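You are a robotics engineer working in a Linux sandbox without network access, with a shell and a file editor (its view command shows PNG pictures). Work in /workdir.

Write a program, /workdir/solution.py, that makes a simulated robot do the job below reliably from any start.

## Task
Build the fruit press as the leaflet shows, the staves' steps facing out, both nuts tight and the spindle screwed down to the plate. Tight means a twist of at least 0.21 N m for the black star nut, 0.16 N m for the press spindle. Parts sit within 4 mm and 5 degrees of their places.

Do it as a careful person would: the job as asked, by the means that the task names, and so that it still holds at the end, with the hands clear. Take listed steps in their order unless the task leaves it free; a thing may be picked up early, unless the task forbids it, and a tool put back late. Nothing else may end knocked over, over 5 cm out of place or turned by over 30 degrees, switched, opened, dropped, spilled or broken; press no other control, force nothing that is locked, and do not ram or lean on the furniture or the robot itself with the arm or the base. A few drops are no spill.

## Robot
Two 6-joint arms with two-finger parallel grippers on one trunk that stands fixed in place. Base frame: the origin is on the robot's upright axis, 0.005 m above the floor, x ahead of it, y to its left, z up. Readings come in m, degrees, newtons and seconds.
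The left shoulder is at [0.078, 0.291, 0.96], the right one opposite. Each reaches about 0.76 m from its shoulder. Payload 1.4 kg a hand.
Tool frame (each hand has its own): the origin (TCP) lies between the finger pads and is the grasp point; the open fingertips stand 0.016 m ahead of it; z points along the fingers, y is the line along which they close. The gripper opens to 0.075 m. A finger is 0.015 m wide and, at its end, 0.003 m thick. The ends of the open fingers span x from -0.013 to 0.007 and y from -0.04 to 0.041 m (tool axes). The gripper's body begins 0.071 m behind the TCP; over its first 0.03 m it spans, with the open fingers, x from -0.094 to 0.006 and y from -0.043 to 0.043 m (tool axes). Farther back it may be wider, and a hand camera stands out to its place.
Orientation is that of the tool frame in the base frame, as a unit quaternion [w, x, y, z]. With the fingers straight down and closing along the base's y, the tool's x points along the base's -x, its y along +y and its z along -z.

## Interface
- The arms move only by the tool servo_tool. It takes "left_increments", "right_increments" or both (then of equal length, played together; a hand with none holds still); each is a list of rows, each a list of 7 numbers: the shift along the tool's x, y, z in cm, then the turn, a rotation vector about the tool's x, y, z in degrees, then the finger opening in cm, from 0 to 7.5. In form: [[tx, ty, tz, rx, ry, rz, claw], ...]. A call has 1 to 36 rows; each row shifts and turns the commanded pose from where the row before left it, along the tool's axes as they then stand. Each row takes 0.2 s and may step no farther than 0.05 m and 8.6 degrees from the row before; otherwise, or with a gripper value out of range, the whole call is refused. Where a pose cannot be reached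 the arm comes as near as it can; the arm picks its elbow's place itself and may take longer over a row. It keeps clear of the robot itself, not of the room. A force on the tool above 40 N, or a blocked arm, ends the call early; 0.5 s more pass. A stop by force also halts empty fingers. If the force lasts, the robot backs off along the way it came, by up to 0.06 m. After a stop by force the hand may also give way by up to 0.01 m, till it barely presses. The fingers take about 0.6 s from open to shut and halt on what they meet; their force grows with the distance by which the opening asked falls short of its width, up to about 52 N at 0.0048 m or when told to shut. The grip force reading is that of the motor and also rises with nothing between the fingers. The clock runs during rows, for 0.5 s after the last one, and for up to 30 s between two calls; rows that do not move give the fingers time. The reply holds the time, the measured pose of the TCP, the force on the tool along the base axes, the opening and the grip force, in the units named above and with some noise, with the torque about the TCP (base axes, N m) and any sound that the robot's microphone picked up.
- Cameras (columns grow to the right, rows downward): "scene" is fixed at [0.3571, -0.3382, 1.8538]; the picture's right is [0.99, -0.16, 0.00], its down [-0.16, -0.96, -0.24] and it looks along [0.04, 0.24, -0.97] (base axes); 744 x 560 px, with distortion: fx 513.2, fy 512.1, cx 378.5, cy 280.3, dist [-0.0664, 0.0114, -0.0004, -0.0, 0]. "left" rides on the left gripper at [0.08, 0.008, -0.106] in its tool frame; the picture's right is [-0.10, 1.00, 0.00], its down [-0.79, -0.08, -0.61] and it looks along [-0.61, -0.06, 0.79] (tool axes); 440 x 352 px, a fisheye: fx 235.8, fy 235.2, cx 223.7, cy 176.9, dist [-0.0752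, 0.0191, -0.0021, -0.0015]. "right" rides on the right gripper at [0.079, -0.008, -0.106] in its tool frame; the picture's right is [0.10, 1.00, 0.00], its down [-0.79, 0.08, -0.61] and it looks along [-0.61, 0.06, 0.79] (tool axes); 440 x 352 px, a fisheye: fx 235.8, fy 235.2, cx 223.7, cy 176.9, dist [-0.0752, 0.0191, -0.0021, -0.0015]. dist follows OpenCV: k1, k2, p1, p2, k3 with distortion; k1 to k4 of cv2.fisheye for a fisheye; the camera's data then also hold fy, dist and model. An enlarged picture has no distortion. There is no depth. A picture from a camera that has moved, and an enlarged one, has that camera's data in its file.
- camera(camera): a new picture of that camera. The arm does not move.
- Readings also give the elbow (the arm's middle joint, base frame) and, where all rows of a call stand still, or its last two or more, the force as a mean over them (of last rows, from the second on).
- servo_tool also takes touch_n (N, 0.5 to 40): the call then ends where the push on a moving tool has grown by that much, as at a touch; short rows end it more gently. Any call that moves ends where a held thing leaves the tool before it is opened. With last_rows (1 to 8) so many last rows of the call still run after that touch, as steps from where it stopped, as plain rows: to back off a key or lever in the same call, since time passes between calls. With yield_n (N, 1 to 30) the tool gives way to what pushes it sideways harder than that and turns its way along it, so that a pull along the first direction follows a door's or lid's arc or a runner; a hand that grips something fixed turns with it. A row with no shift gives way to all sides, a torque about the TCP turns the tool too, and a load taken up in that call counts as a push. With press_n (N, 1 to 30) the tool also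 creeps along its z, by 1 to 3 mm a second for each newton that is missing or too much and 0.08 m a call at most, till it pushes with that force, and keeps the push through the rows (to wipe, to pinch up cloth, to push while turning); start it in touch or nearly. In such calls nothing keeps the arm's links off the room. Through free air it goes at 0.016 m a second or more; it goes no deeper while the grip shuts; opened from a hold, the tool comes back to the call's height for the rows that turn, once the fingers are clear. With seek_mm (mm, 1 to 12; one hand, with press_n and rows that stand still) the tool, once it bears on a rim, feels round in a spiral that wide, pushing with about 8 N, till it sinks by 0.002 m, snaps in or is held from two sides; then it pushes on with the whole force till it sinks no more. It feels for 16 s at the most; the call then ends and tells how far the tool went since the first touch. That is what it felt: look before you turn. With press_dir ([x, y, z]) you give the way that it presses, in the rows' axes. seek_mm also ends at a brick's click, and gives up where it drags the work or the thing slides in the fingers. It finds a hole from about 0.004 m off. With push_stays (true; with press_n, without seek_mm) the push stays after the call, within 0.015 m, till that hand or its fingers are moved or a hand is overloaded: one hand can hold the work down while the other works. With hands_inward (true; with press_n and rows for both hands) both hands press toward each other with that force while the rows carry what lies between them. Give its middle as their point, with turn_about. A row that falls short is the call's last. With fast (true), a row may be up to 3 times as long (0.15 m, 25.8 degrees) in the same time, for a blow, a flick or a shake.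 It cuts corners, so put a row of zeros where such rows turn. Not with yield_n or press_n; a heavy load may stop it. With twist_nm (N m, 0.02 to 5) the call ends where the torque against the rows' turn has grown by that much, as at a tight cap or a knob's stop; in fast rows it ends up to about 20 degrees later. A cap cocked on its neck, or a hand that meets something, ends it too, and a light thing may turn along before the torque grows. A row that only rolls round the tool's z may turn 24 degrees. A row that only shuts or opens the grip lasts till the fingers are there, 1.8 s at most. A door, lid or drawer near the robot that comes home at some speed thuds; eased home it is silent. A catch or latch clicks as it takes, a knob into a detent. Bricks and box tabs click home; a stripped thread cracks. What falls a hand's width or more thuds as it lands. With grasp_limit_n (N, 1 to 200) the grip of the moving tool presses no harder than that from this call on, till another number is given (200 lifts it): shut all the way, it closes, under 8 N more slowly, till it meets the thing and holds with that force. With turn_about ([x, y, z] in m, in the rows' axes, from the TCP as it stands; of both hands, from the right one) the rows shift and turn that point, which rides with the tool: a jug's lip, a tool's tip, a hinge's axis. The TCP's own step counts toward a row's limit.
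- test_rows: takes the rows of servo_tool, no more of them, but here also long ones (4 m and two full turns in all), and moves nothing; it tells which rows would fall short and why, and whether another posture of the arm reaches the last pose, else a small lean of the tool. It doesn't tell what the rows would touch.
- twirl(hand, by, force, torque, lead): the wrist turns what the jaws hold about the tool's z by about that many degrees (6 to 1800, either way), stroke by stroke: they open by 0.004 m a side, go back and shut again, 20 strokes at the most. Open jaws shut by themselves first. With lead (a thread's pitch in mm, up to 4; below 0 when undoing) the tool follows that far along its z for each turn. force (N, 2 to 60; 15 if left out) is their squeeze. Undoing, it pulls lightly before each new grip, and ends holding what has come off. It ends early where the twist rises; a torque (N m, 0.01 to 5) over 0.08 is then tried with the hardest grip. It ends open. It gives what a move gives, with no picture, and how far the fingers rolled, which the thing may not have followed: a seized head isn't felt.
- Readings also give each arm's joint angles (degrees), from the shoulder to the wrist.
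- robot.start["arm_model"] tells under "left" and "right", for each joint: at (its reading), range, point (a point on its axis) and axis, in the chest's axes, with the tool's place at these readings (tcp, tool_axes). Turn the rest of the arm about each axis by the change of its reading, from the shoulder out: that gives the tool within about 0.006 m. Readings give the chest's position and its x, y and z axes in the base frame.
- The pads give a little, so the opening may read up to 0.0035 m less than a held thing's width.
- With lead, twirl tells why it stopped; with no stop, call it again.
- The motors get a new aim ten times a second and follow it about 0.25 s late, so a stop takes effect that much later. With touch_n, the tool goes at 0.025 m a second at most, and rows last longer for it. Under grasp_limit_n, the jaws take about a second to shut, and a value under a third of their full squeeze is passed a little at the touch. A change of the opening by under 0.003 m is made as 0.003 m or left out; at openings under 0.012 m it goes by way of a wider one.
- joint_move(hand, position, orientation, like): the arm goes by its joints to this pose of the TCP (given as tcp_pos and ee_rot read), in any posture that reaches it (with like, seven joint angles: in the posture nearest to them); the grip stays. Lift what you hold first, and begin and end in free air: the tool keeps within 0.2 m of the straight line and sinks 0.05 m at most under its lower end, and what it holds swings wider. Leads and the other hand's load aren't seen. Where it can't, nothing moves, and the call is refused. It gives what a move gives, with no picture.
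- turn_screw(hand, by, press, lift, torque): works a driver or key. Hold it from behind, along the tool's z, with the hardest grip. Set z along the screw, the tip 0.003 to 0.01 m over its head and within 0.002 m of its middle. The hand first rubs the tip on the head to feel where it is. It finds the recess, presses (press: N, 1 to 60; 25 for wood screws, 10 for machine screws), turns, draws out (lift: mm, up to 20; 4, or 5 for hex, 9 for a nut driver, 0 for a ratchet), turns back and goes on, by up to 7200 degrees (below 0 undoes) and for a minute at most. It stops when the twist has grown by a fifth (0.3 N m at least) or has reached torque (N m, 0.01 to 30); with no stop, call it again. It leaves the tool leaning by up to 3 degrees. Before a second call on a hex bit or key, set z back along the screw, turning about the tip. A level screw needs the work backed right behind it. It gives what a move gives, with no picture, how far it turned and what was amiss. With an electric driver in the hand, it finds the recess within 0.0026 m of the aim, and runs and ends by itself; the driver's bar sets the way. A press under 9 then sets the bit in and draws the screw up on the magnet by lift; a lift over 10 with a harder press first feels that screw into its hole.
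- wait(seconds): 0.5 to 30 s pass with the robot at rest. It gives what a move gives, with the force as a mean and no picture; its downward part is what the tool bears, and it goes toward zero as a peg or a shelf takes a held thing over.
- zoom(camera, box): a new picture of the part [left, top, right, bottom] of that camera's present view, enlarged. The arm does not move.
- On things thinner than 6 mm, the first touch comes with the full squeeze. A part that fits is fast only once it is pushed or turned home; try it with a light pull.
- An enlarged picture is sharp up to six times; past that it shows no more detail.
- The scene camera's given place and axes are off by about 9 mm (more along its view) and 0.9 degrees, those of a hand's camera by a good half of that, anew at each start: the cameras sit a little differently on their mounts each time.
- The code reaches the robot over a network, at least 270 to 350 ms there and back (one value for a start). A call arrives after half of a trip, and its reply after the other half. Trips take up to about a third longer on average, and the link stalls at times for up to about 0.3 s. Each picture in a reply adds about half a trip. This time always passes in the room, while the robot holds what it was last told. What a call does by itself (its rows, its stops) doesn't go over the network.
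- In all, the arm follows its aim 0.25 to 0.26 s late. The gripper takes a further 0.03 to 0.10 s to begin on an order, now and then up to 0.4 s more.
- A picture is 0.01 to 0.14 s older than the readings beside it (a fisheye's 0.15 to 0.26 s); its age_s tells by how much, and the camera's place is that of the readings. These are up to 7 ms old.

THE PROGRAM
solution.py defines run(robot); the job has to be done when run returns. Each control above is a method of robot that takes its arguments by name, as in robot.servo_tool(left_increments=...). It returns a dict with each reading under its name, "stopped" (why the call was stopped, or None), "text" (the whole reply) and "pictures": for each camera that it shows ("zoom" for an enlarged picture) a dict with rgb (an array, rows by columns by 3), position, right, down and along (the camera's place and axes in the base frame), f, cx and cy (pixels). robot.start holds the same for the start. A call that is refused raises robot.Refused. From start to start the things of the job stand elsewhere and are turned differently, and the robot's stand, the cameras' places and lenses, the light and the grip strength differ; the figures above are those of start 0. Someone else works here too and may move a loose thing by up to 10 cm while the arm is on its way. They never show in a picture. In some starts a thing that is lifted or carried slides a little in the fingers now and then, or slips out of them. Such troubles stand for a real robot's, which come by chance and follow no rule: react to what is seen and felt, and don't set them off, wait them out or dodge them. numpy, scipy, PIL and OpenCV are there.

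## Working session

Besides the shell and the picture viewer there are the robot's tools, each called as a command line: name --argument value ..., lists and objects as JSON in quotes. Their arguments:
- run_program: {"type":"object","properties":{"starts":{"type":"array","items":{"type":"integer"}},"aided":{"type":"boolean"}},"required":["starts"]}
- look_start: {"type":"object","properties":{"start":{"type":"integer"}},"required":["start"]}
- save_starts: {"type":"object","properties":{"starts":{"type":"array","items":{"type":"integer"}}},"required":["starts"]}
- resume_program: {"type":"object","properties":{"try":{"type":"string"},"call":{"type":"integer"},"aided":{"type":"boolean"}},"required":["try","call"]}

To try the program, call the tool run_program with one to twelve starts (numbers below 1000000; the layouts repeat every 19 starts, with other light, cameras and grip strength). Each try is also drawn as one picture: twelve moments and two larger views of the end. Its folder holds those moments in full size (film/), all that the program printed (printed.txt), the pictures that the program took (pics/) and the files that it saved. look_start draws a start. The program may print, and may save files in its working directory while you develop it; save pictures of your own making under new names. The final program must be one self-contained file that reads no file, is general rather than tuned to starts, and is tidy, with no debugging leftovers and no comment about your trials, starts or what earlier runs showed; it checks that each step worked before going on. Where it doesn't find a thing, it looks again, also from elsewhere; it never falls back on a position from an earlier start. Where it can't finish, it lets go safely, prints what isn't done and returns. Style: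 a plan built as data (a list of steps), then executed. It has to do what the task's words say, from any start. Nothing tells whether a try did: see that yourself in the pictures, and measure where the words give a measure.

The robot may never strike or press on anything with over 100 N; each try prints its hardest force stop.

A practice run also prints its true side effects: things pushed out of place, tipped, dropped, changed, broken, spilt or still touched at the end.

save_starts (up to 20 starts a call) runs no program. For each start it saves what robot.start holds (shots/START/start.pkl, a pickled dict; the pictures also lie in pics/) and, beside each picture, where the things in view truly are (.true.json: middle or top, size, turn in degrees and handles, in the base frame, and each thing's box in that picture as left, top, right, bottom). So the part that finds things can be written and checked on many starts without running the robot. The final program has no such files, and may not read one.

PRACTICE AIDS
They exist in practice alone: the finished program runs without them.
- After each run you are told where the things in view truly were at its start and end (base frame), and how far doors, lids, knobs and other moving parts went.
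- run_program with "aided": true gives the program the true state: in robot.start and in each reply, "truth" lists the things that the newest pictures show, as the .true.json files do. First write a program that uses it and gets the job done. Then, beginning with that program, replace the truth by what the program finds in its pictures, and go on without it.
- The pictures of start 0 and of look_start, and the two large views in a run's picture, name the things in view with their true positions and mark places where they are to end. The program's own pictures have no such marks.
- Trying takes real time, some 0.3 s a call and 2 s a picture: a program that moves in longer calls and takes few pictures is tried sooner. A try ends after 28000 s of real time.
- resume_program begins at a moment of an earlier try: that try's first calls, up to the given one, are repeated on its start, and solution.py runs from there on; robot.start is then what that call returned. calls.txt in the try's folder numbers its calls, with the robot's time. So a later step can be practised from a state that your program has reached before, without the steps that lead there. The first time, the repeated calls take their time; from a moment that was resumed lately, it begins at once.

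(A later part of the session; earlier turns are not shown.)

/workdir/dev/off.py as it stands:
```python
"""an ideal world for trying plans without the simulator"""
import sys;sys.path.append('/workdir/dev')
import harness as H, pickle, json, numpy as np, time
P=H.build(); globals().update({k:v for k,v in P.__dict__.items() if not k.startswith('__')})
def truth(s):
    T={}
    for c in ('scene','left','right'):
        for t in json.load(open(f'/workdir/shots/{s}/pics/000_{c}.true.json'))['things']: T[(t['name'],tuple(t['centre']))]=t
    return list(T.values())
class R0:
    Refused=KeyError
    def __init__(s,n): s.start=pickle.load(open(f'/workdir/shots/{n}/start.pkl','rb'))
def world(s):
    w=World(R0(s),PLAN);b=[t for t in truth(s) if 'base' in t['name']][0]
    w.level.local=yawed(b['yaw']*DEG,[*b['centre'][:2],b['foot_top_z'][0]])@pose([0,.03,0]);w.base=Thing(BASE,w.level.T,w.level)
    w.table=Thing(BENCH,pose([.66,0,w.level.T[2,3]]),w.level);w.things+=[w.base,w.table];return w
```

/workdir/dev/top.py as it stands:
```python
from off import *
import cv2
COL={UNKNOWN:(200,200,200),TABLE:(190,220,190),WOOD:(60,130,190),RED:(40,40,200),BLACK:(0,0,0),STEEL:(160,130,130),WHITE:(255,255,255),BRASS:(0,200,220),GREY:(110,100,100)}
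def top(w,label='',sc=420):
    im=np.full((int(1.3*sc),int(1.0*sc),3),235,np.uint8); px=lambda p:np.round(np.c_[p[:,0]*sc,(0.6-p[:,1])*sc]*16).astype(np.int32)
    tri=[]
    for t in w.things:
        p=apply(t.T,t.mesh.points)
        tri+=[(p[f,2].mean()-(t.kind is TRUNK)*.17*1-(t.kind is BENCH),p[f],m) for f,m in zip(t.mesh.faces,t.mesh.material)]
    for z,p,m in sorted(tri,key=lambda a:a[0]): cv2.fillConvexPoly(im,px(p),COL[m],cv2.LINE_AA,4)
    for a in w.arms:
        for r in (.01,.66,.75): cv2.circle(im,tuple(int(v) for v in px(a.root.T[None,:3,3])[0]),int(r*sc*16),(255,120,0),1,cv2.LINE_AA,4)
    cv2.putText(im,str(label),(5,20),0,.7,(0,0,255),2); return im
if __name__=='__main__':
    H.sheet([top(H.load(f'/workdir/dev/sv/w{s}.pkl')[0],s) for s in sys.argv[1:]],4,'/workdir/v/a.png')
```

```bash
cd /workdir/dev; cat runner.py; sed -n 1,200p harness.py; cat ../src/e_arm.py
```

```text
import sys;sys.path.append('/workdir/dev')
import harness as H, traceback, os, re, json, collections
def run(robot):
    P,r=H.begin(robot); P.print=H.LOG
    cfg=json.load(open('/workdir/dev/cfg.json')); n=H.which(robot); H.LOG('start',n,os.getcwd())
    if n not in cfg['full'] and cfg['short']: P.PLAN=[s for s in P.PLAN if not s.torque]
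    if 'upto' in cfg: undone=P.undone; P.undone=lambda w:[s for s in undone(w) if any(s is t for t in P.PLAN[:cfg['upto']])]
    count=collections.Counter(); lift=P.Arm.lift
    def lift2(a,*h):
        lift(a,*h)
        if a.held and sys._getframe(1).f_code.co_name=='pick_up':
            k=a.held.kind.name; count[k]+=1
            if f'{k}{count[k]} ' in cfg['drop'].get(str(n),''):
                H.LOG('INJECTED DROP',k); lift(a,.03); a.grip(a.width+.012); a.robot.wait(seconds=.5); a.grip(0); raise P.Stopped('injected')
    P.Arm.lift=lift2
    try: P.run(r)
    except Exception: H.LOG(traceback.format_exc()); print(traceback.format_exc()[-400:])
"""development runner: builds module `press` from src, logs, saves checkpoints"""
import sys,os,types,glob,pickle,time,traceback,shutil
for k in ('OMP_NUM_THREADS','OPENBLAS_NUM_THREADS'): os.environ[k]='1'
import numpy as np, cv2
cv2.setNumThreads(1)
np.set_printoptions(precision=2,suppress=True,linewidth=220)
S={'calls':0,'time':0,'out':None,'fits':0,'truth':None,'robot':None,'pics':True,'t0':time.time()}
def LOG(*a):
    print(f"[{S['calls']} {S['time']:.0f}]",*[round(float(x),3) if isinstance(x,float) else x for x in a],file=S['out'],flush=True)
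def overlay(view,found=None,size=420,bodies=None):
    sc=size/max(view.size)
    im=cv2.resize(view.rgb[:,:,::-1],None,fx=sc,fy=sc,interpolation=cv2.INTER_CUBIC)
    if bodies is not None:
        R=P.Rendering(view,[b for b in dict.fromkeys([*bodies,*view.blockers]) if view.shows(b)]); found=[(P.Edges(R,b,4,500),0,0) for b in bodies if b in R.placed]
    for e,*_ in found:
        if e.view is not view or not len(e.points): continue
        l,g,b=e.match(1.5); uv=(view.pixels(l)+.5)*sc-.5
        for p,w in zip(np.clip(uv,-9,9999),b): cv2.circle(im,(int(p[0]*16),int(p[1]*16)),10,(255,255,0) if w>.5 else (255,0,255),-1,cv2.LINE_AA,4)
    return im
def sheet(ims,cols,name):
    H=max(i.shape[0] for i in ims);W=max(i.shape[1] for i in ims);n=-(-len(ims)//cols)
    o=np.zeros((H*n,W*min(cols,len(ims)),3),np.uint8)
    for k,i in enumerate(ims): o[k//cols*H:k//cols*H+i.shape[0],k%cols*W:k%cols*W+i.shape[1]]=i
    cv2.imwrite(name,o)
def DEBUG_FIT(views,found):
    S['last']=views,found
    if S['pics'] and S['out'] and views and not hasattr(views[0],'old') and sys._getframe(2).f_code.co_name!='try_pose':
        S['fits']+=1; sheet([overlay(v,found) for v in views],4,f"o/{S['calls']:04d}_{S['fits']%1000:03d}.jpg")
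def build(src='/workdir/src'):
    global P
    P=types.ModuleType('press'); sys.modules['press']=P
    P.__dict__.update(LOG=LOG,DEBUG_FIT=DEBUG_FIT,CHECKPOINT=checkpoint,COMPARE=compare,TRACE=lambda:[f"{f.name}:{f.lineno}" for f in traceback.extract_tb(sys.exc_info()[2])])
    for f in sorted(glob.glob(src+'/[a-z]_*.py')): exec(compile(open(f).read(),f,'exec'),P.__dict__)
    P.View.__getstate__=lambda v:{**v.__dict__,'colour':None}
    def back(v,d): v.__dict__.update(d); v.colour=P.log_colours(v.rgb,v.gain)
    P.View.__setstate__=back
    init=P.View.__init__
    def init2(v,picture,camera,gain): init(v,picture,camera,gain); v.gain=gain
    P.View.__init__=init2
    return P
def shared():
    d={'robot':S['robot'],'grip':P.GRIPPER_MESH}
    for k,v in P.__dict__.items():
        if isinstance(v,P.Kind): d[k]=v; d[k+'.mesh']=v.mesh
    for i,m in enumerate(P.FINGER_MESHES+P.LINK_MESHES[:4]): d[f'm{i}']=m
    return d
def dump(obj,name):
    ids={id(v):k for k,v in shared().items() if v is not None}
    class W(pickle.Pickler):
        def persistent_id(s,o): return ids.get(id(o))
    with open(name,'wb') as f: W(f).dump(obj)
def load(name):
    d=shared()
    class R(pickle.Unpickler):
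        def persistent_load(s,k): return d[k]
    out=R(open(name,'rb')).load(); w=out[0]
    w.steps={s.kind:s for s in P.PLAN if s.places is not None}; w.__dict__.setdefault('last_seen',[]); w.__dict__.setdefault('surveyed',True); [t.__dict__.setdefault('vacated',[]) for t in w.things]
    return out
def checkpoint(world,tag,extra=None):
    if S['out']: dump((world,extra,S['calls']),f"ck/{S['calls']:04d}_{S['time']:.1f}_{tag}.pkl"); LOG('CHECKPOINT',tag,'real',round(time.time()-S['t0']),'cpu',round(time.process_time()),'MB',__import__('resource').getrusage(0).ru_maxrss>>10)
NAMES={'base':'press base','cup':'cup','stave':'stave','black hoop':'black hoop','steel hoop':'steel hoop','plate':'plate','crossbar':'crossbar','nut':'nut','spindle':'spindle'}
def compare(world,things,truth=None,log=LOG):
    """belief against the truth, both taken relative to the base"""
    truth=truth or S['truth']
    if not truth: return
    b=[t for t in truth if 'press base' in t['name']]
    if b: S['base']=b[0]
    b=S['base']; W=world.base.T; yaw=P.bearing(W[:3,0])
    M=P.yawed(yaw,[*b['centre'][:2],b['foot_top_z'][0]])@P.pose([0,.0298,0])@P.inv(W); out=[]
    for th in things:
        c=[t for t in truth if NAMES.get(th.kind.name,'?') in t['name']]
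        if not c: continue
        p=P.apply(M,th.centre()); t=min(c,key=lambda t:P.norm(p-t['centre']))
        e=(p-t['centre'])*1e3,P.wrap(P.bearing(th.T[:3,0])/P.DEG-t['yaw'],360/th.kind.turns)
        log('  truth',th.kind.name,e[0].round(1),'yaw',round(e[1],1),'tilt',round(np.degrees(np.arccos(min(th.T[2,2],1))),1),t['tilt'],'true z',round(1e3*(t['foot_top_z'][0]-b['foot_top_z'][0]))); out.append((th,t,*e))
    return out
class Spy:
    def __init__(s,robot): s._r=robot; s.start=robot.start; s.Refused=robot.Refused; S['truth']=robot.start.get('truth'); S['time']=robot.start.get('time_s',0)
    def __getattr__(s,name):
        def call(**k):
            try: r=getattr(s._r,name)(**k)
            except s.Refused as e: LOG('REFUSED',name,e); raise
            S['calls']+=1; S['time']=r.get('time_s',S['time']); S['truth']=r.pop('truth',S['truth']); S['reply']=r
            if S['out']: print(S['calls'],name,{a:(np.round(b,3).tolist() if 'increments' in a else b) for a,b in k.items()},repr(r['text']),file=S['raw'])
            if 'left_width' in r:
                extra=[l for l in r['text'].split('\n') if not l.startswith(('left_','right_','chest','time_s','left joints allow','right joints allow'))]
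                if extra or r['stopped']: LOG('  !!',name,r['stopped'],extra)
            return r
        return call
def begin(robot,src='/workdir/src'):
    for d in ('o','ck'): os.makedirs(d,exist_ok=True)
    shutil.copytree(src,'src',dirs_exist_ok=True)
    S['out']=open('log.txt','w'); S['raw']=open('raw.txt','w',buffering=1); S['robot']=Spy(robot)
    if 'left' not in robot.start.get('pictures',{}):
        r=S['robot']; pics={c:r.camera(camera=c)['pictures'][c] for c in ('left','right','scene')}
        r.start={**r.wait(seconds=.5),'pictures':pics}; robot.start['truth']=S['truth']
    return build(os.path.abspath('src')),S['robot']
def resume(name):
    world,extra,S['calls']=load(name); return world,extra
def which(robot):
    """layout number, by the base's true place"""
    import json
    b=[t for t in robot.start.get('truth',[]) if 'press base' in t['name']]
    if not b: return -1
    def d(n): return min([np.linalg.norm(np.subtract(t['centre'],b[0]['centre'])[:2])+abs(t['yaw']-b[0]['yaw'])/300 for t in json.load(open(f'/workdir/shots/{n}/pics/000_scene.true.json'))['things'] if 'press base' in t['name']],default=9)
    return min(range(76),key=d)%19


# ---------------------------------------------------------------- an arm with soft, sticky joints

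STIFFNESS = np.array([80, 80, 80, 10, 10, 10])
TRAIL = np.array([0.3, 0.3, 0.3, 0.75, 0.75, 0.75])
FRICTION = np.array([0.55, 1.5, 0.95, 1.25, 1.3, 0.85]) * DEG
JERK = np.array([0.12, 0.3, 0.35, 0.14, 0.12, 0.12]) * DEG
SAG = np.array([0, 0.035, 0.035, 0.22, 0.2, 0]) * DEG
JOINT_SETS = np.array(list(itertools.product((0, 1), repeat=6))[1:])
WIDE_OPEN = 0.075


class Trouble(Exception):
    """A step did not work out."""


class Stopped(Trouble):
    """The robot ended a move early."""


class Mistaken(Trouble):
    """A part is another way round than was planned for."""


class Hopeless(Trouble):
    """There is no way to do a step as things now lie."""


class Blocked(Trouble):
    """There is no free way to a posture."""


def finger_mesh(side):
    return Mesh([loft([[(x0, side * a, z), (x1, side * a, z), (x1, side * b, z), (x0, side * b, z)]
                       for z, x0, x1, a, b in FINGER], BLACK)])


def arm_balls():
    """Balls that cover an arm with some room to spare: link, finger side, x, y, z and radius."""
    balls = []
    for z in (14.8, 10, 4, -3, -11, -20, -31, -43, -55):
        x0, x1, inner, outer = (np.interp(-z, -FINGER[:, 0], FINGER[:, k]) for k in range(1, 5))
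        r = (outer - inner) / 2
        for x, side in grid(np.linspace(x0 + r, x1 - r, int((x1 - x0) / (5 + 1.5 * r)) + 1), (-1, 1)):
            balls.append((6, side, x, side * (inner + r), z, r + max(-z, 0) / 20))
    balls += [(6, 0, x, y, -78, 21) for x, y in grid((-80, -56, -32, -9), (-30, -10, 10, 30))]
    balls += [(6, 0, -44, 0, z, 39) for z in (-110, -145, -180)]
    balls += [(6, 0, x, 0, -115, 16) for x in (10, 35, 60)] + [(6, 0, 88, y, -115, 26) for y in (-7, 7)]
    balls += [(3, 0, 0, 0, 0, 52), (3, 0, -55, 0, 74, 50), (3, 0, -45, 0, 30, 45)]
    balls += [(2, 0, -60, 0, z, 55) for z in range(50, 251, 50)] + [(2, 0, -15, 0, 0, 70)]
    balls += [(1, 0, 0, 0, z, 45) for z in (170, 220)]
    balls = np.array(balls)
    return balls[:, 0].astype(int), balls[:, 1], balls[:, 2:5] * MM, balls[:, 5] * MM


BALL_LINK, BALL_SIDE, BALL_PLACE, BALL_RADIUS = arm_balls()
FINGER_MESHES = [finger_mesh(side) for side in (-1, 1)]
GRIPPER_MESH = Mesh([box(-95, 8, -50, 50, -92, -59, UNKNOWN), column([(33, -200), (33, -92)], UNKNOWN, 10, (-44, 0)),
                     box(-15, 105, -20, 20, -132, -109, UNKNOWN)])
LINK_MESHES = [Mesh([solid]) for solid in (
    column([(52, -65), (52, 45)], UNKNOWN, 10), box(-38, 38, -48, 48, -35, 300, UNKNOWN),
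    box(-100, -15, -42, 42, -30, 280, UNKNOWN), box(-90, 38, -40, 40, -38, 108, UNKNOWN))] + [None, None]


class Arm:
    """Where an arm truly is, as far as the cameras have shown, and how to bring it somewhere in spite of friction."""

    def __init__(self, robot, hand, belief):
        self.robot, self.hand, self.belief = robot, hand, belief
        self.root = link = Frame(pose(SHOULDER[hand], -0.8 * DEG * Y))
        belief.loosen(link, (9, 9, 4), (0.3, 0.4, 0.3))
        self.links = []
        for axis, doubt, mesh in zip(JOINT_AXES, (0.7, 0.4, 0.4, 2.5, 1.8, 2.2), LINK_MESHES):
            link = Frame(pose(), Frame(pose(), link), mesh)
            belief.loosen(link, 0, doubt * np.eye(3)[axis])
            self.links.append(link)
        self.flange = Frame(pose(TCP), link)
        self.tool = Frame(pose(), self.flange, GRIPPER_MESH)
        self.fingers = [Frame(pose(), self.tool, mesh) for mesh in FINGER_MESHES]
        self.bodies = [*self.links[:4], self.tool, *self.fingers]
        mount = inv(read_pose(robot.start, hand)) @ camera_pose(robot.start["pictures"][hand])
        self.eye = Eye(robot, hand, Frame(mount, self.tool))
        belief.loosen(self.flange, 1, 0.3).loosen(self.eye.frame, 5, 0.5)
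        self.q = self.aim = read_joints(robot.start, hand)
        self.opening = self.width = min(robot.start[hand + "_width"], WIDE_OPEN)
        self.lag, self.kick = np.array([FRICTION, FRICTION]), np.zeros((2, 6))
        self.held = None
        self.note(robot.start)

    def give(self):
        torque = STIFFNESS * (self.aim - self.q) - weight_torque(self.q)
        return -0.17 * DEG * np.tanh(torque / 0.3) - SAG * torque

    def note(self, reading):
        q = read_joints(reading, self.hand)
        keep = np.exp(-norm(q - self.q) / (40 * DEG) - 0.02)
        self.q, self.width, self.torque = q, reading[self.hand + "_width"], np.array(reading[self.hand + "_torque"])
        for link, axis, place, angle in zip(self.links, JOINT_AXES, JOINT_PLACES, q + self.give()):
            link.parent.local = poses(place, axis_turn(axis, angle))
        for finger, side in zip(self.fingers, (-1, 1)):
            finger.local = pose(side * self.width / 2 * Y)
        play, fresh = keep * twist(self.tool.local), np.sqrt(1 - keep ** 2)
        self.tool.local = pose(play[:3], play[3:])
        self.belief.loosen(self.tool, 0.7 * fresh, 0.15 * fresh, keep=keep)

    def offsets(self):
        return self.give() + [rotvec(link.local[:3, :3])[axis] for link, axis in zip(self.links, JOINT_AXES)]

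    def solve(self, T):
        """The joint readings at which the tool truly has these poses."""
        return inverse(inv(self.root.T) @ T @ (inv(self.flange.local) @ pose(TCP))) - self.offsets()

    def toward(self, T):
        """As solve, but exact for poses near the present one."""
        return self.q + self.solve(T) - self.solve(self.tool.T)

    def chain(self, q):
        chain = self.root.T @ links(q + self.offsets())
        chain[6] = chain[5] @ self.flange.local
        return chain

    def balls(self, chain, opening):
        T = np.moveaxis(chain[BALL_LINK], 0, -3)
        places = BALL_PLACE + np.multiply.outer(opening, BALL_SIDE[:, None] * Y / 2)
        return np.einsum("...ij,...j->...i", T[..., :3, :3], places) + T[..., :3, 3]

    def strain(self, force, point, q):
        """How far the motors' aims must lead for the tool to exert a force at one of its points."""
        chain = self.chain(q)
        return force @ jacobian(chain, apply(chain[6], point))[:3] / STIFFNESS

    def burden(self, q):
        if self.held is None:
            return np.zeros(6)
        return self.strain(9.81 * self.held.kind.mass * Z, apply(self.held.local, self.held.mesh.centre), q)

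    def send(self, aims, **options):
        path = [self.aim]
        for aim in np.clip(aims, *JOINT_RANGE):
            step = twist(inv(forward(path[-1])) @ forward(aim))
            path += list(np.linspace(path[-1], aim, int(max(norm(step[:3]) / 0.046, norm(step[3:]) / (8 * DEG))) + 2)[1:])
        for k in range(0, len(path) - 1, 36):
            way = forward(np.array(path[k:k + 37]))
            rows = [[*(twist(step) / np.repeat([0.01, DEG], 3)).tolist(), self.opening * 100] for step in inv(way[:-1]) @ way[1:]]
            reading = self.robot.servo_tool(**{self.hand + "_increments": rows}, **options)
            self.aim = path[k + len(rows)]
            self.note(reading)
            short = np.abs(self.aim - self.q).max() > 12 * DEG
            if reading["stopped"] or short or "out of reach" in reading["text"]:
                self.regain()
                if reading["stopped"] or short or k + 37 < len(path):
                    raise Stopped(reading["stopped"] or f"the {self.hand} arm fell short of its way")

    def regain(self):
        """Set the motors' aim to where the arm stands: it drifts over many rows, and is unknown after a stop."""
        self.aim = self.q + self.burden(self.q)
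        T = READING_ROOT[self.hand] @ forward(self.aim)
        with contextlib.suppress(self.robot.Refused):
            self.note(self.robot.joint_move(
                hand=self.hand, position=T[:3, 3].tolist(), orientation=np.roll(Rotation.from_matrix(T[:3, :3]).as_quat(), 1).tolist(),
                like=np.insert((self.aim * MIRROR[self.hand] + READING_ZERO) / DEG, 2, 0).tolist()))

    def follow(self, path, learn=True, extra=0.0, **options):
        """Go along joint angles, one set a row, leading each joint by its friction; then ease off."""
        path = np.vstack([self.q, path])
        speed = np.diff(path, axis=0)
        way = np.clip(speed / (0.04 * DEG), -1, 1)
        burden = np.linspace(self.burden(path[0]), self.burden(path[-1]), len(speed))
        aims = path[1:] + way * np.where(way > 0, *self.lag) + burden + extra
        self.send([*(aims + TRAIL * speed), aims[-1], aims[-1], path[-1] + burden[-1]], **options)
        if learn:
            steady = (np.abs(way[-3:].mean(0)) > 0.99) & (np.abs(speed[-3:].sum(0)) > 0.3 * DEG)
            short = np.clip((path[-1] - self.q) * way[-1] * steady, -DEG, DEG)
            self.lag[(way[-1] < 0).astype(int), range(6)] += 0.45 * short
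            self.lag = np.clip(self.lag, 0.3 * FRICTION, 2 * FRICTION)

    def travel(self, waypoints):
        path = [self.q]
        for goal in waypoints:
            start = path[-1]
            way = forward(np.linspace(start, goal, 5))
            steps = np.array([twist(inv(A) @ B) for A, B in zip(way, way[1:])])
            count = int(max(norm(steps[:, :3], axis=1).sum() / 0.03, norm(steps[:, 3:], axis=1).sum() / (5.2 * DEG))) + 3
            t = np.linspace(0, 1, count)[1:, None]
            path += list(start + (goal - start) * t * t * (3 - 2 * t))
        self.follow(path[1:])
        self.regain()

    def glide(self, T, step=0.006, learn=True, circle=0.0):
        """Move the tool along a straight line, or in level circles round that line."""
        start = self.tool.T
        move = twist(inv(start) @ T)
        t = np.linspace(0, 1, int(max(norm(move[:3]) / step, norm(move[3:]) / (2 * DEG), 28 * (circle > 0))) + 2)[1:]
        way = np.array([start @ pose(k * move[:3], k * move[3:]) for k in (np.minimum(3 * t, 1) if circle else t)])
        aside = axis_turn(2, 5 * np.pi * t)[:, 0] * circle * np.minimum(1.6 * np.sin(np.pi * t), 1)[:, None]
        self.follow(self.toward(shifted(way, aside)), learn)

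    def lift(self, height=0.04):
        """Go straight up; at the end of the arm's reach, as straight as it can."""
        goal = shifted(self.tool.T, height * Z)
        if in_range(self.toward(goal)):
            return self.glide(goal)
        return self.follow([displaced(self, self.q, part * height * Z) for part in np.linspace(0.15, 1.2, 8)])

    def nudge(self, change):
        """Turn joints by small angles; the smallest are made by a short pulse, which jerks less than a steady pull."""
        start, way, size = self.q, np.sign(change), np.abs(change)
        slot, small = ((way < 0).astype(int), range(6)), size < 0.5 * DEG
        rest = start + change + self.burden(start)
        pull = rest + way * self.lag[slot] * ~small
        pulse = pull + way * (1.45 * self.lag[slot] + self.kick[slot] + size) * small
        self.send([pull] * (0 if small.all() else 3) + [pulse, rest])
        short = np.clip(size - (self.q - start) * way, -0.7 * DEG, 0.7 * DEG)
        LOG("    nudge", change / DEG, (self.q - start) / DEG)  # DEV
        stuck = short > 0.7 * size
        self.kick[slot] = np.clip(self.kick[slot] + (short + 0.08 * DEG * stuck) * small, -0.6 * FRICTION, 0.9 * DEG)
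        self.lag[slot] = np.clip(self.lag[slot] + 0.45 * short * ~small, 0.3 * FRICTION, 2 * FRICTION)

    def swing(self, point):
        """How a point of the tool moves for each metre that the shoulder alone lifts it."""
        way = jacobian(self.chain(self.q), apply(self.tool.T, point))[:3, 1]
        return way / way[2], np.eye(6)[1] / way[2]

    def miss(self, T, point):
        now = self.tool.T
        return np.r_[apply(T, point) - apply(now, point), rotvec(T[:3, :3] @ now[:3, :3].T)]

    def settle(self, T, weight, point=(0, 0, 0), tries=8):
        """Bring the tool to a pose, judged at one of its points, with the joints that move most finely."""
        for left in range(tries, -1, -1):
            miss = weight @ self.miss(T, point)
            LOG("   settle", self.miss(T, point) / np.repeat([MM, DEG], 3), norm(miss))  # DEV
            if norm(miss) < 1 + 0.06 * (tries - left) or not left:
                return norm(miss)
            J = weight @ jacobian(self.chain(self.q), apply(self.tool.T, point))
            used = J * JOINT_SETS[:, None]
            changes = np.linalg.solve(used.transpose(0, 2, 1) @ used + np.eye(6) / (12 * DEG) ** 2, (miss @ used)[..., None])[..., 0]
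            rest = norm(changes @ J.T - miss, axis=1)
            roughness = JOINT_SETS @ (norm(J, axis=0) * JERK) ** 2
            self.nudge(changes[np.argmin(roughness + rest ** 2 + 1e3 * np.maximum(rest - 0.75, 0))])

    def grip(self, opening, squeeze=200):
        self.opening = float(np.clip(opening, 0, WIDE_OPEN))
        self.send([self.aim] * 2, grasp_limit_n=squeeze)

    def relax(self):
        self.send([self.q + self.burden(self.q)])


class Shadow:
    """The room that an arm takes now and in some postures to come, as an obstacle."""

    def __init__(self, arm, margin=0.035, postures=()):
        balls = arm.balls(arm.chain(np.array([arm.q, *postures])), arm.width)
        self.centres, self.radii = balls.reshape(-1, 3), np.tile(BALL_RADIUS, len(balls)) + margin
        if arm.held:
            self.centres = np.vstack([self.centres, arm.held.skin()])
            self.radii = np.r_[self.radii, np.full(len(arm.held.kind.skin), margin)]

    def distance(self, points, within):
        reach = within[:, None] + self.radii.max()
        near = np.all((points > self.centres.min(0) - reach) & (points < self.centres.max(0) + reach), 1)
        distance = within.copy()
        distance[near] = (cdist(points[near], self.centres) - self.radii).min(1)
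        return distance


def tolerance(mm, degrees, axes=np.eye(3)):
    """Weights under which a shift of `mm` along one of the axes (columns), or a turn of `degrees`, counts as one."""
    weight = np.diag(1 / np.r_[np.ones(3) * mm * MM, np.ones(3) * degrees * DEG])
    weight[:3, :3] = weight[:3, :3] @ inv(axes)
    return weight
```

```bash
cd /workdir/dev; sed -n 1,30p mock.py | cut -c1-200; time python mock.py 3 8 2>&1 | tail -8 | cut -c1-200
```

```text
"""dry run with an ideal arm and no cameras"""
from off import *
from multiprocessing import Pool
import traceback,os
from top import top
import fuzz
loud='-v' in sys.argv
def one(s):
    out=[]; t0=time.time()
    P.LOG=(lambda *a:print(*a) if not any(k in str(a[0]) for k in ('settle','nudge','seen','dipped','pushed','stroke','watch')) else None) if loud else (lambda *a:out.append('\n    !'+str(a[2])+str(a[
    P.print=lambda *a:out.append(' '+' '.join(a)[:60]) if 'Setback' not in a[0] else None
    hits={}; L=s; rng=np.random.default_rng(s)
    if s>=790: w,rng,note,L=fuzz.make(s); out.append(note)
    else: w,_,_=H.load(f'/workdir/dev/sv/w{s}.pkl')
    World.forget=lambda *a:None; start=top(w,s,300)
    if w.missing(BAR):
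        t=[t for t in truth(s) if 'cross' in t['name']][0]; b=[t for t in truth(s) if 'press base' in t['name']][0]
        d=apply(w.base.T,(0,-.0298,0))-np.r_[b['centre'][:2],0]; w.things.append(Thing(BAR,yawed(t['yaw']*DEG,np.r_[t['centre'][:2],-.0018]+d),w.level))
    def setq(a,q):
        a.q=a.aim=q
        for link,axis,place,angle in zip(a.links,JOINT_AXES,JOINT_PLACES,q+a.give()): link.parent.local=poses(place,axis_turn(axis,angle))
    def follow(a,path,learn=True,extra=0,**o):
        path=np.array(path); who=sys._getframe(2).f_code.co_name+'/'+sys._getframe(3).f_code.co_name
        over=np.abs(np.clip(path,*JOINT_RANGE)-path).max()/DEG
        if over>0: hits['range '+who]=round(over)
        path=np.clip(path,*JOINT_RANGE)
        for t in w.obstacles(a)+[Shadow(w.other(a),.02)]:
            c=clearance(a,path[::2],[t]).min()
            if c<-.003 and not(getattr(t,'kind',0) is BENCH and c>-.008): k=who+' '+getattr(getattr(t,'kind',0),'name','arm'); hits[k]=min(hits.get(k,0),round(c*1e3))
        setq(a,path[-1]); a.torque=np.zeros(3)
 3 cupR r r r r r r l r l r blaL blaR steR plaR croR(2.4) nutR nutR spiR OK 38s {}
 8 cupR l l r l r l r staL(5.0) r plaL <drag>~fell <drag> staL(5.0) r r plaL plaL(2.5) <drag> blaL blaR steR plaR croL(1.8) nutL nutR spiR OK 291s {}
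real	4m52.254s
user	5m23.497s
sys	0m1.852s
```

```bash
cd /workdir; echo '{"short":true,"full":[],"drop":{},"upto":10}' > dev/cfg.json; cp dev/runner.py solution.py
```

```text
(no output)
```

run_program --starts '[2002,2003,2022,140,37,44,26,1018,1014,27]'

```text
start 2002: the program ran to its end; ended at 1452 s after 910 calls; force stops 0; side effects: none; picture: runs/044_start2002/film.png
truly, at the start (base frame, m): fruit press base middle [0.586, 0.051, 0.841], turned -83.0 degrees; white juice cup middle [0.427, -0.036, 0.755], turned 87.0 degrees; oak stave middle [0.38, 0.423, 0.785], turned 3.0 degrees; oak stave middle [0.464, 0.436, 0.785], turned 23.0 degrees; oak stave middle [0.369, 0.072, 0.785], turned -101.0 degrees; oak stave middle [0.55, 0.478, 0.785], turned 39.0 degrees; oak stave middle [0.571, 0.235, 0.757], turned 105.0 degrees; oak stave middle [0.714, 0.255, 0.785], turned 7.0 degrees; oak stave middle [0.355, 0.198, 0.785], turned 87.0 degrees; oak stave middle [0.379, 0.145, 0.785], turned -31.0 degrees; wide black hoop middle [0.6, 0.31, 0.746], turned -83.0 degrees; narrow steel hoop middle [0.756, -0.198, 0.746], turned -80.0 degrees; oak pressing plate middle [0.597, -0.201, 0.786], turned -68.0 degrees; red crossbar middle [0.433, -0.337, 0.749], turned -96.0 degrees; black star nut middle [0.424, 0.089, 0.746], turned 0.0 degrees; black star nut middle [0.431, 0.032, 0.746], turned -68.0 degrees
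truly, at the end (base frame, m): fruit press base middle [0.586, 0.051, 0.841], turned -83.0 degrees; white juice cup middle [0.502, 0.04, 0.771], turned 31.0 degrees; oak stave middle [0.623, -0.003, 0.847], turned -173.0 degrees; oak stave middle [0.558, 0.047, 0.847], turned 97.0 degrees; oak stave middle [0.662, 0.018, 0.847], turned -130.0 degrees; oak stave middle [0.609, 0.112, 0.847], turned 7.0 degrees; oak stave middle [0.652, 0.1, 0.847], turned -38.0 degrees; oak stave middle [0.58, 0.009, 0.847], turned 142.0 degrees; oak stave middle [0.57, 0.09, 0.847], turned 52.0 degrees; oak stave middle [0.673, 0.062, 0.847], turned -83.0 degrees; wide black hoop middle [0.615, 0.053, 0.824], turned -173.0 degrees; narrow steel hoop middle [0.756, -0.198, 0.746], turned -80.0 degrees; oak pressing plate middle [0.597, -0.201, 0.786], turned -68.0 degrees; red crossbar middle [0.433, -0.337, 0.749], turned -96.0 degrees; black star nut middle [0.424, 0.089, 0.746], turned 0.0 degrees; black star nut middle [0.431, 0.032, 0.746], turned -68.0 degrees
  return _methods._mean(a, axis=axis, dtype=dtype,
  ret = ret.dtype.type(ret / rcount)

start 2003: the program ran to its end; ended at 1886 s after 888 calls; force stops 0; side effects: none; picture: runs/044_start2003/film.png
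truly, at the start (base frame, m): fruit press base middle [0.654, 0.114, 0.853], turned -6.0 degrees; white juice cup middle [0.418, 0.043, 0.766], turned -101.0 degrees; oak stave middle [0.416, 0.46, 0.797], turned 45.0 degrees; oak stave middle [0.409, 0.551, 0.797], turned 115.0 degrees; oak stave middle [0.457, 0.276, 0.797], turned -30.0 degrees; oak stave middle [0.445, 0.126, 0.797], turned -152.0 degrees; oak stave middle [0.467, 0.598, 0.797], turned -72.0 degrees; oak stave middle [0.672, 0.273, 0.797], turned 128.0 degrees; oak stave middle [0.726, 0.399, 0.797], turned -38.0 degrees; oak stave middle [0.395, 0.237, 0.797], turned 168.0 degrees; wide black hoop middle [0.693, 0.534, 0.757], turned 15.0 degrees; narrow steel hoop middle [0.693, -0.124, 0.757], turned -93.0 degrees; oak pressing plate middle [0.535, -0.094, 0.797], turned -115.0 degrees; red crossbar middle [0.38, -0.156, 0.76], turned -97.0 degrees; black star nut middle [0.456, 0.204, 0.757], turned -131.0 degrees; black star nut middle [0.393, 0.118, 0.757], turned 79.0 degrees
truly, at the end (base frame, m): fruit press base middle [0.602, 0.129, 0.853], turned -4.0 degrees; white juice cup middle [0.597, 0.044, 0.782], turned -31.0 degrees; oak stave middle [0.609, 0.217, 0.859], turned -4.0 degrees; oak stave middle [0.566, 0.203, 0.859], turned 41.0 degrees; oak stave middle [0.649, 0.196, 0.859], turned -50.0 degrees; oak stave middle [0.643, 0.114, 0.859], turned -139.0 degrees; oak stave middle [0.6, 0.1, 0.859], turned 176.0 degrees; oak stave middle [0.546, 0.163, 0.859], turned 86.0 degrees; oak stave middle [0.607, 0.405, 0.756], turned -52.0 degrees; oak stave middle [0.56, 0.121, 0.859], turned 131.0 degrees; wide black hoop middle [0.609, 0.684, 0.757], turned 23.0 degrees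; narrow steel hoop middle [0.693, -0.124, 0.757], turned -93.0 degrees; oak pressing plate middle [0.535, -0.094, 0.797], turned -115.0 degrees; red crossbar middle [0.38, -0.156, 0.76], turned -97.0 degrees; black star nut middle [0.456, 0.204, 0.757], turned -131.0 degrees; black star nut middle [0.393, 0.118, 0.757], turned 79.0 degrees

start 2022: the program ran to its end; ended at 2078 s after 1118 calls; force stops 0; side effects: none; picture: runs/044_start2022/film.png
truly, at the start (base frame, m): fruit press base middle [0.555, -0.17, 0.84], turned -51.0 degrees; white juice cup middle [0.337, -0.053, 0.753], turned -146.0 degrees; oak stave middle [0.631, 0.243, 0.784], turned 0.0 degrees; oak stave middle [0.69, 0.312, 0.784], turned 70.0 degrees; oak stave middle [0.53, 0.084, 0.784], turned -75.0 degrees; oak stave middle [0.416, -0.014, 0.784], turned 163.0 degrees; oak stave middle [0.765, 0.305, 0.784], turned -117.0 degrees; oak stave middle [0.68, -0.07, 0.784], turned 83.0 degrees; oak stave middle [0.807, -0.019, 0.784], turned -83.0 degrees; oak stave middle [0.458, 0.1, 0.784], turned 123.0 degrees; wide black hoop middle [0.879, 0.099, 0.744], turned -30.0 degrees; narrow steel hoop middle [0.413, -0.366, 0.744], turned -138.0 degrees; oak pressing plate middle [0.323, -0.233, 0.784], turned -160.0 degrees; red crossbar middle [0.17, -0.167, 0.747], turned -142.0 degrees; black star nut middle [0.478, 0.034, 0.744], turned -176.0 degrees; black star nut middle [0.373, 0.017, 0.744], turned 34.0 degrees
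truly, at the end (base frame, m): fruit press base middle [0.514, -0.217, 0.84], turned -47.0 degrees; white juice cup middle [0.451, -0.274, 0.769], turned -93.0 degrees; oak stave middle [0.579, -0.156, 0.846], turned -47.0 degrees; oak stave middle [0.497, -0.154, 0.846], turned 43.0 degrees; oak stave middle [0.594, -0.198, 0.846], turned -92.0 degrees; oak stave middle [0.493, -0.236, 0.846], turned 133.0 degrees; oak stave middle [0.575, -0.239, 0.846], turned -137.0 degrees; oak stave middle [0.534, -0.255, 0.846], turned 177.0 degrees; oak stave middle [0.538, -0.138, 0.846], turned -2.0 degrees; oak stave middle [0.478, -0.194, 0.846], turned 88.0 degrees; wide black hoop middle [0.536, -0.196, 0.822], turned 43.0 degrees; narrow steel hoop middle [0.291, -0.623, 0.744], turned 157.0 degrees; oak pressing plate middle [0.411, -0.06, 0.784], turned -8.0 degrees; red crossbar middle [0.17, -0.167, 0.747], turned -142.0 degrees; black star nut middle [0.478, 0.034, 0.744], turned -176.0 degrees; black star nut middle [0.373, 0.017, 0.744], turned 34.0 degrees
  return _methods._mean(a, axis=axis, dtype=dtype,
  ret = ret.dtype.type(ret / rcount)

start 140: the program ran to its end; ended at 1960 s after 955 calls; force stops 0; side effects: none; picture: runs/044_start140/film.png
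truly, at the start (base frame, m): fruit press base middle [0.635, -0.143, 0.85], turned -128.0 degrees; white juice cup middle [0.462, -0.091, 0.764], turned 42.0 degrees; oak stave middle [0.753, 0.266, 0.794], turned -42.0 degrees; oak stave middle [0.822, 0.216, 0.794], turned -22.0 degrees; oak stave middle [0.497, 0.026, 0.794], turned -146.0 degrees; oak stave middle [0.912, 0.185, 0.794], turned -6.0 degrees; oak stave middle [0.755, -0.002, 0.766], turned 60.0 degrees; oak stave middle [0.87, -0.089, 0.794], turned -38.0 degrees; oak stave middle [0.576, 0.124, 0.794], turned 42.0 degrees; oak stave middle [0.556, 0.07, 0.794], turned -76.0 degrees; wide black hoop middle [0.829, 0.031, 0.755], turned -128.0 degrees; narrow steel hoop middle [0.58, -0.439, 0.755], turned -125.0 degrees; oak pressing plate middle [0.466, -0.328, 0.795], turned -113.0 degrees; red crossbar middle [0.253, -0.309, 0.758], turned -141.0 degrees; black star nut middle [0.548, -0.001, 0.755], turned -45.0 degrees; black star nut middle [0.513, -0.047, 0.755], turned -113.0 degrees
truly, at the end (base frame, m): fruit press base middle [0.564, -0.131, 0.85], turned -123.0 degrees; white juice cup middle [0.492, -0.084, 0.78], turned -9.0 degrees; oak stave middle [0.621, -0.098, 0.856], turned -33.0 degrees; oak stave middle [0.822, 0.216, 0.794], turned -22.0 degrees; oak stave middle [0.531, -0.16, 0.856], turned 103.0 degrees; oak stave middle [0.912, 0.185, 0.794], turned -6.0 degrees; oak stave middle [0.733, 0.025, 0.766], turned 71.0 degrees; oak stave middle [0.87, -0.089, 0.794], turned -38.0 degrees; oak stave middle [0.54, -0.116, 0.856], turned 57.0 degrees; oak stave middle [0.646, -0.134, 0.856], turned -78.0 degrees; wide black hoop middle [0.807, 0.064, 0.755], turned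 -125.0 degrees; narrow steel hoop middle [0.58, -0.439, 0.755], turned -125.0 degrees; oak pressing plate middle [0.432, -0.397, 0.795], turned 82.0 degrees; red crossbar middle [0.253, -0.309, 0.758], turned -141.0 degrees; black star nut middle [0.403, -0.105, 0.755], turned -90.0 degrees; black star nut middle [0.358, -0.186, 0.755], turned -135.0 degrees

start 37: the program ran to its end; ended at 1823 s after 918 calls; force stops 0; side effects: none; picture: runs/044_start37/film.png
truly, at the start (base frame, m): fruit press base middle [0.639, -0.156, 0.834], turned -94.0 degrees; white juice cup middle [0.448, -0.226, 0.747], turned -116.0 degrees; oak stave middle [0.445, 0.003, 0.778], turned -25.0 degrees; oak stave middle [0.455, 0.142, 0.778], turned 139.0 degrees; oak stave middle [0.49, -0.071, 0.778], turned 89.0 degrees; oak stave middle [0.587, 0.292, 0.778], turned 175.0 degrees; oak stave middle [0.649, 0.263, 0.778], turned 157.0 degrees; oak stave middle [0.798, -0.065, 0.778], turned -57.0 degrees; oak stave middle [0.605, 0.358, 0.778], turned 52.0 degrees; oak stave middle [0.482, 0.202, 0.778], turned 4.0 degrees; wide black hoop middle [0.715, 0.125, 0.738], turned 75.0 degrees; narrow steel hoop middle [0.711, -0.438, 0.738], turned -107.0 degrees; oak pressing plate middle [0.54, -0.347, 0.778], turned -95.0 degrees; red crossbar middle [0.429, -0.418, 0.741], turned -93.0 degrees; black star nut middle [0.443, -0.058, 0.738], turned 125.0 degrees; black star nut middle [0.484, -0.128, 0.738], turned 173.0 degrees
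truly, at the end (base frame, m): fruit press base middle [0.596, -0.194, 0.834], turned -86.0 degrees; white juice cup middle [0.512, -0.199, 0.763], turned -111.0 degrees; oak stave middle [0.671, -0.23, 0.84], turned -133.0 degrees; oak stave middle [0.568, -0.196, 0.84], turned 95.0 degrees; oak stave middle [0.631, -0.25, 0.84], turned -176.0 degrees; oak stave middle [0.685, -0.188, 0.84], turned -86.0 degrees; oak stave middle [0.588, -0.236, 0.84], turned 139.0 degrees; oak stave middle [0.76, -0.095, 0.737], turned -65.0 degrees; oak stave middle [0.582, -0.154, 0.84], turned 49.0 degrees; oak stave middle [0.622, -0.133, 0.84], turned 3.0 degrees; wide black hoop middle [0.715, 0.125, 0.738], turned 75.0 degrees; narrow steel hoop middle [0.711, -0.438, 0.738], turned -107.0 degrees; oak pressing plate middle [0.551, 0.197, 0.802], turned -23.0 degrees; red crossbar middle [0.429, -0.418, 0.741], turned -93.0 degrees; black star nut middle [0.443, -0.058, 0.738], turned 125.0 degrees; black star nut middle [0.451, 0.093, 0.738], turned 135.0 degrees

start 44: the program ran to its end; ended at 3203 s after 1546 calls; force stops 0; side effects: berry nut1 on the floor; picture: runs/044_start44/film.png
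truly, at the start (base frame, m): fruit press base middle [0.668, -0.347, 0.852], turned -85.0 degrees; white juice cup middle [0.506, -0.439, 0.766], turned -90.0 degrees; oak stave middle [0.447, -0.184, 0.796], turned -45.0 degrees; oak stave middle [0.492, -0.305, 0.796], turned -81.0 degrees; oak stave middle [0.491, 0.091, 0.796], turned 83.0 degrees; oak stave middle [0.464, -0.347, 0.796], turned 94.0 degrees; oak stave middle [0.807, -0.146, 0.796], turned 111.0 degrees; oak stave middle [0.828, -0.342, 0.796], turned -175.0 degrees; oak stave middle [0.493, -0.234, 0.796], turned 146.0 degrees; oak stave middle [0.54, 0.092, 0.796], turned 26.0 degrees; wide black hoop middle [0.703, 0.018, 0.757], turned -72.0 degrees; narrow steel hoop middle [0.783, -0.724, 0.757], turned 60.0 degrees; oak pressing plate middle [0.603, -0.562, 0.797], turned -171.0 degrees; red crossbar middle [0.497, -0.616, 0.76], turned -81.0 degrees; black star nut middle [0.731, -0.144, 0.757], turned -110.0 degrees; black star nut middle [0.441, -0.108, 0.757], turned -153.0 degrees
truly, at the end (base frame, m): fruit press base middle [0.668, -0.347, 0.852], turned -85.0 degrees; white juice cup middle [0.583, -0.354, 0.782], turned -142.0 degrees; oak stave middle [0.743, -0.382, 0.858], turned -132.0 degrees; oak stave middle [0.736, -0.3, 0.858], turned -40.0 degrees; oak stave middle [0.654, -0.306, 0.858], turned 50.0 degrees; oak stave middle [0.661, -0.389, 0.858], turned 140.0 degrees; oak stave middle [0.64, -0.349, 0.858], turned 95.0 degrees; oak stave middle [0.828, -0.342, 0.796], turned -175.0 degrees; oak stave middle [0.704, -0.402, 0.858], turned -175.0 degrees; oak stave middle [0.757, -0.34, 0.858], turned -87.0 degrees; wide black hoop middle [0.618, 0.114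, 0.757], turned 0.0 degrees; narrow steel hoop middle [0.783, -0.724, 0.757], turned 60.0 degrees; oak pressing plate middle [0.466, 0.164, 0.797], turned -22.0 degrees; red crossbar middle [0.497, -0.616, 0.76], turned -81.0 degrees; black star nut middle [0.584, -0.094, 0.757], turned -82.0 degrees; black star nut middle [0.738, 0.131, 0.018], turned 12.0 degrees

start 26: the program ran to its end; ended at 1827 s after 889 calls; force stops 0; side effects: none; picture: runs/044_start26/film.png
truly, at the start (base frame, m): fruit press base middle [0.557, -0.081, 0.834], turned -128.0 degrees; white juice cup middle [0.383, -0.03, 0.748], turned 42.0 degrees; oak stave middle [0.675, 0.328, 0.778], turned -42.0 degrees; oak stave middle [0.744, 0.278, 0.778], turned -22.0 degrees; oak stave middle [0.418, 0.087, 0.778], turned -146.0 degrees; oak stave middle [0.833, 0.246, 0.778], turned -6.0 degrees; oak stave middle [0.677, 0.06, 0.75], turned 60.0 degrees; oak stave middle [0.792, -0.027, 0.778], turned -38.0 degrees; oak stave middle [0.498, 0.186, 0.778], turned 42.0 degrees; oak stave middle [0.477, 0.132, 0.778], turned -76.0 degrees; wide black hoop middle [0.75, 0.093, 0.739], turned -128.0 degrees; narrow steel hoop middle [0.501, -0.377, 0.739], turned -125.0 degrees; oak pressing plate middle [0.387, -0.267, 0.779], turned -113.0 degrees; red crossbar middle [0.174, -0.247, 0.742], turned -141.0 degrees; black star nut middle [0.469, 0.06, 0.739], turned -45.0 degrees; black star nut middle [0.434, 0.015, 0.739], turned -113.0 degrees
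truly, at the end (base frame, m): fruit press base middle [0.557, -0.081, 0.834], turned -128.0 degrees; white juice cup middle [0.49, -0.029, 0.764], turned -42.0 degrees; oak stave middle [0.617, -0.054, 0.84], turned -38.0 degrees; oak stave middle [0.574, -0.042, 0.84], turned 7.0 degrees; oak stave middle [0.545, -0.145, 0.84], turned 142.0 degrees; oak stave middle [0.833, 0.246, 0.778], turned -6.0 degrees; oak stave middle [0.522, -0.106, 0.84], turned 96.0 degrees; oak stave middle [0.759, -0.069, 0.737], turned -39.0 degrees; oak stave middle [0.535, -0.062, 0.84], turned 52.0 degrees; oak stave middle [0.639, -0.092, 0.84], turned -83.0 degrees; wide black hoop middle [0.709, 0.087, 0.739], turned -126.0 degrees; narrow steel hoop middle [0.501, -0.377, 0.739], turned -125.0 degrees; oak pressing plate middle [0.839, -0.036, 0.785], turned -1.0 degrees; red crossbar middle [0.174, -0.247, 0.742], turned -141.0 degrees; black star nut middle [0.469, 0.06, 0.739], turned -45.0 degrees; black star nut middle [0.434, 0.015, 0.739], turned -113.0 degrees

start 1018: the program ran to its end; ended at 1722 s after 903 calls; force stops 0; side effects: none; picture: runs/044_start1018/film.png
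truly, at the start (base frame, m): fruit press base middle [0.658, -0.108, 0.853], turned -96.0 degrees; white juice cup middle [0.468, -0.175, 0.767], turned 165.0 degrees; oak stave middle [0.472, 0.15, 0.797], turned -128.0 degrees; oak stave middle [0.588, 0.392, 0.797], turned -167.0 degrees; oak stave middle [0.659, 0.328, 0.797], turned -69.0 degrees; oak stave middle [0.752, 0.04, 0.797], turned -161.0 degrees; oak stave middle [0.485, 0.222, 0.797], turned -16.0 degrees; oak stave middle [0.502, -0.031, 0.797], turned -106.0 degrees; oak stave middle [0.553, 0.319, 0.797], turned 165.0 degrees; oak stave middle [0.631, 0.113, 0.797], turned 138.0 degrees; wide black hoop middle [0.796, 0.252, 0.758], turned -10.0 degrees; narrow steel hoop middle [0.781, -0.43, 0.758], turned -165.0 degrees; oak pressing plate middle [0.548, -0.319, 0.798], turned -64.0 degrees; red crossbar middle [0.413, -0.4, 0.761], turned 89.0 degrees; black star nut middle [0.491, -0.086, 0.758], turned 144.0 degrees; black star nut middle [0.513, 0.032, 0.758], turned -26.0 degrees
truly, at the end (base frame, m): fruit press base middle [0.565, -0.104, 0.853], turned -97.0 degrees; white juice cup middle [0.482, -0.092, 0.783], turned -163.0 degrees; oak stave middle [0.588, -0.166, 0.859], turned 171.0 degrees; oak stave middle [0.549, -0.143, 0.859], turned 129.0 degrees; oak stave middle [0.603, -0.05, 0.859], turned -7.0 degrees; oak stave middle [0.627, 0.046, 0.766], turned 3.0 degrees; oak stave middle [0.641, -0.072, 0.859], turned -51.0 degrees; oak stave middle [0.653, -0.114, 0.859], turned -95.0 degrees; oak stave middle [0.632, -0.154, 0.859], turned -142.0 degrees; oak stave middle [0.538, -0.1, 0.859], turned 83.0 degrees; wide black hoop middle [0.796, 0.252, 0.758],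 turned -10.0 degrees; narrow steel hoop middle [0.781, -0.43, 0.758], turned -165.0 degrees; oak pressing plate middle [0.608, 0.372, 0.798], turned 135.0 degrees; red crossbar middle [0.413, -0.4, 0.761], turned 89.0 degrees; black star nut middle [0.496, 0.264, 0.758], turned 135.0 degrees; black star nut middle [0.555, 0.472, 0.758], turned -45.0 degrees

start 1014: the program ran to its end; ended at 1255 s after 830 calls; force stops 0; side effects: none; picture: runs/044_start1014/film.png
truly, at the start (base frame, m): fruit press base middle [0.586, 0.051, 0.842], turned -83.0 degrees; white juice cup middle [0.427, -0.036, 0.756], turned 87.0 degrees; oak stave middle [0.38, 0.423, 0.786], turned 3.0 degrees; oak stave middle [0.464, 0.437, 0.786], turned 23.0 degrees; oak stave middle [0.369, 0.072, 0.786], turned -101.0 degrees; oak stave middle [0.55, 0.478, 0.786], turned 39.0 degrees; oak stave middle [0.571, 0.235, 0.758], turned 105.0 degrees; oak stave middle [0.714, 0.255, 0.786], turned 7.0 degrees; oak stave middle [0.355, 0.198, 0.786], turned 87.0 degrees; oak stave middle [0.379, 0.145, 0.786], turned -31.0 degrees; wide black hoop middle [0.6, 0.311, 0.747], turned -83.0 degrees; narrow steel hoop middle [0.756, -0.197, 0.747], turned -80.0 degrees; oak pressing plate middle [0.597, -0.201, 0.787], turned -68.0 degrees; red crossbar middle [0.433, -0.337, 0.75], turned -96.0 degrees; black star nut middle [0.424, 0.089, 0.747], turned 0.0 degrees; black star nut middle [0.431, 0.032, 0.747], turned -68.0 degrees
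truly, at the end (base frame, m): fruit press base middle [0.586, 0.051, 0.842], turned -83.0 degrees; white juice cup middle [0.501, 0.041, 0.772], turned 17.0 degrees; oak stave middle [0.662, 0.018, 0.848], turned -129.0 degrees; oak stave middle [0.558, 0.047, 0.848], turned 97.0 degrees; oak stave middle [0.623, -0.003, 0.848], turned -174.0 degrees; oak stave middle [0.609, 0.112, 0.848], turned 7.0 degrees; oak stave middle [0.674, 0.062, 0.848], turned -83.0 degrees; oak stave middle [0.57, 0.091, 0.848], turned 52.0 degrees; oak stave middle [0.58, 0.008, 0.848], turned 142.0 degrees; oak stave middle [0.652, 0.101, 0.848], turned -36.0 degrees; wide black hoop middle [0.616, 0.055, 0.825], turned -173.0 degrees; narrow steel hoop middle [0.756, -0.197, 0.747], turned -80.0 degrees; oak pressing plate middle [0.597, -0.201, 0.787], turned -68.0 degrees; red crossbar middle [0.433, -0.337, 0.75], turned -96.0 degrees; black star nut middle [0.424, 0.089, 0.747], turned 0.0 degrees; black star nut middle [0.431, 0.032, 0.747], turned -68.0 degrees
  return _methods._mean(a, axis=axis, dtype=dtype,
  ret = ret.dtype.type(ret / rcount)

start 27: the program ran to its end; ended at 2280 s after 1168 calls; force stops 0; side effects: berry rack was pushed out of place; picture: runs/044_start27/film.png
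truly, at the start (base frame, m): fruit press base middle [0.555, -0.17, 0.84], turned -51.0 degrees; white juice cup middle [0.337, -0.053, 0.753], turned -146.0 degrees; oak stave middle [0.631, 0.243, 0.784], turned 0.0 degrees; oak stave middle [0.69, 0.312, 0.784], turned 70.0 degrees; oak stave middle [0.53, 0.084, 0.784], turned -75.0 degrees; oak stave middle [0.416, -0.014, 0.784], turned 163.0 degrees; oak stave middle [0.765, 0.305, 0.784], turned -117.0 degrees; oak stave middle [0.68, -0.07, 0.784], turned 83.0 degrees; oak stave middle [0.807, -0.019, 0.784], turned -83.0 degrees; oak stave middle [0.458, 0.1, 0.784], turned 123.0 degrees; wide black hoop middle [0.879, 0.099, 0.744], turned -30.0 degrees; narrow steel hoop middle [0.413, -0.366, 0.744], turned -138.0 degrees; oak pressing plate middle [0.323, -0.233, 0.784], turned -160.0 degrees; red crossbar middle [0.17, -0.167, 0.747], turned -142.0 degrees; black star nut middle [0.478, 0.034, 0.744], turned -176.0 degrees; black star nut middle [0.373, 0.017, 0.744], turned 34.0 degrees
truly, at the end (base frame, m): fruit press base middle [0.555, -0.17, 0.84], turned -51.0 degrees; white juice cup middle [0.489, -0.223, 0.769], turned -102.0 degrees; oak stave middle [0.623, -0.114, 0.846], turned -51.0 degrees; oak stave middle [0.541, -0.106, 0.846], turned 39.0 degrees; oak stave middle [0.636, -0.157, 0.846], turned -96.0 degrees; oak stave middle [0.533, -0.187, 0.846], turned 130.0 degrees; oak stave middle [0.615, -0.196, 0.846], turned -140.0 degrees; oak stave middle [0.573, -0.209, 0.846], turned 174.0 degrees; oak stave middle [0.584, -0.092, 0.846], turned -6.0 degrees; oak stave middle [0.52, -0.144, 0.846], turned 84.0 degrees; wide black hoop middle [0.578, -0.15, 0.822], turned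 39.0 degrees; narrow steel hoop middle [0.413, -0.366, 0.744], turned -138.0 degrees; oak pressing plate middle [0.315, -0.204, 0.784], turned 159.0 degrees; red crossbar middle [0.17, -0.167, 0.747], turned -142.0 degrees; black star nut middle [0.478, 0.034, 0.744], turned -176.0 degrees; black star nut middle [0.373, 0.017, 0.744], turned 34.0 degrees
  return _methods._mean(a, axis=axis, dtype=dtype,
  ret = ret.dtype.type(ret / rcount)
```

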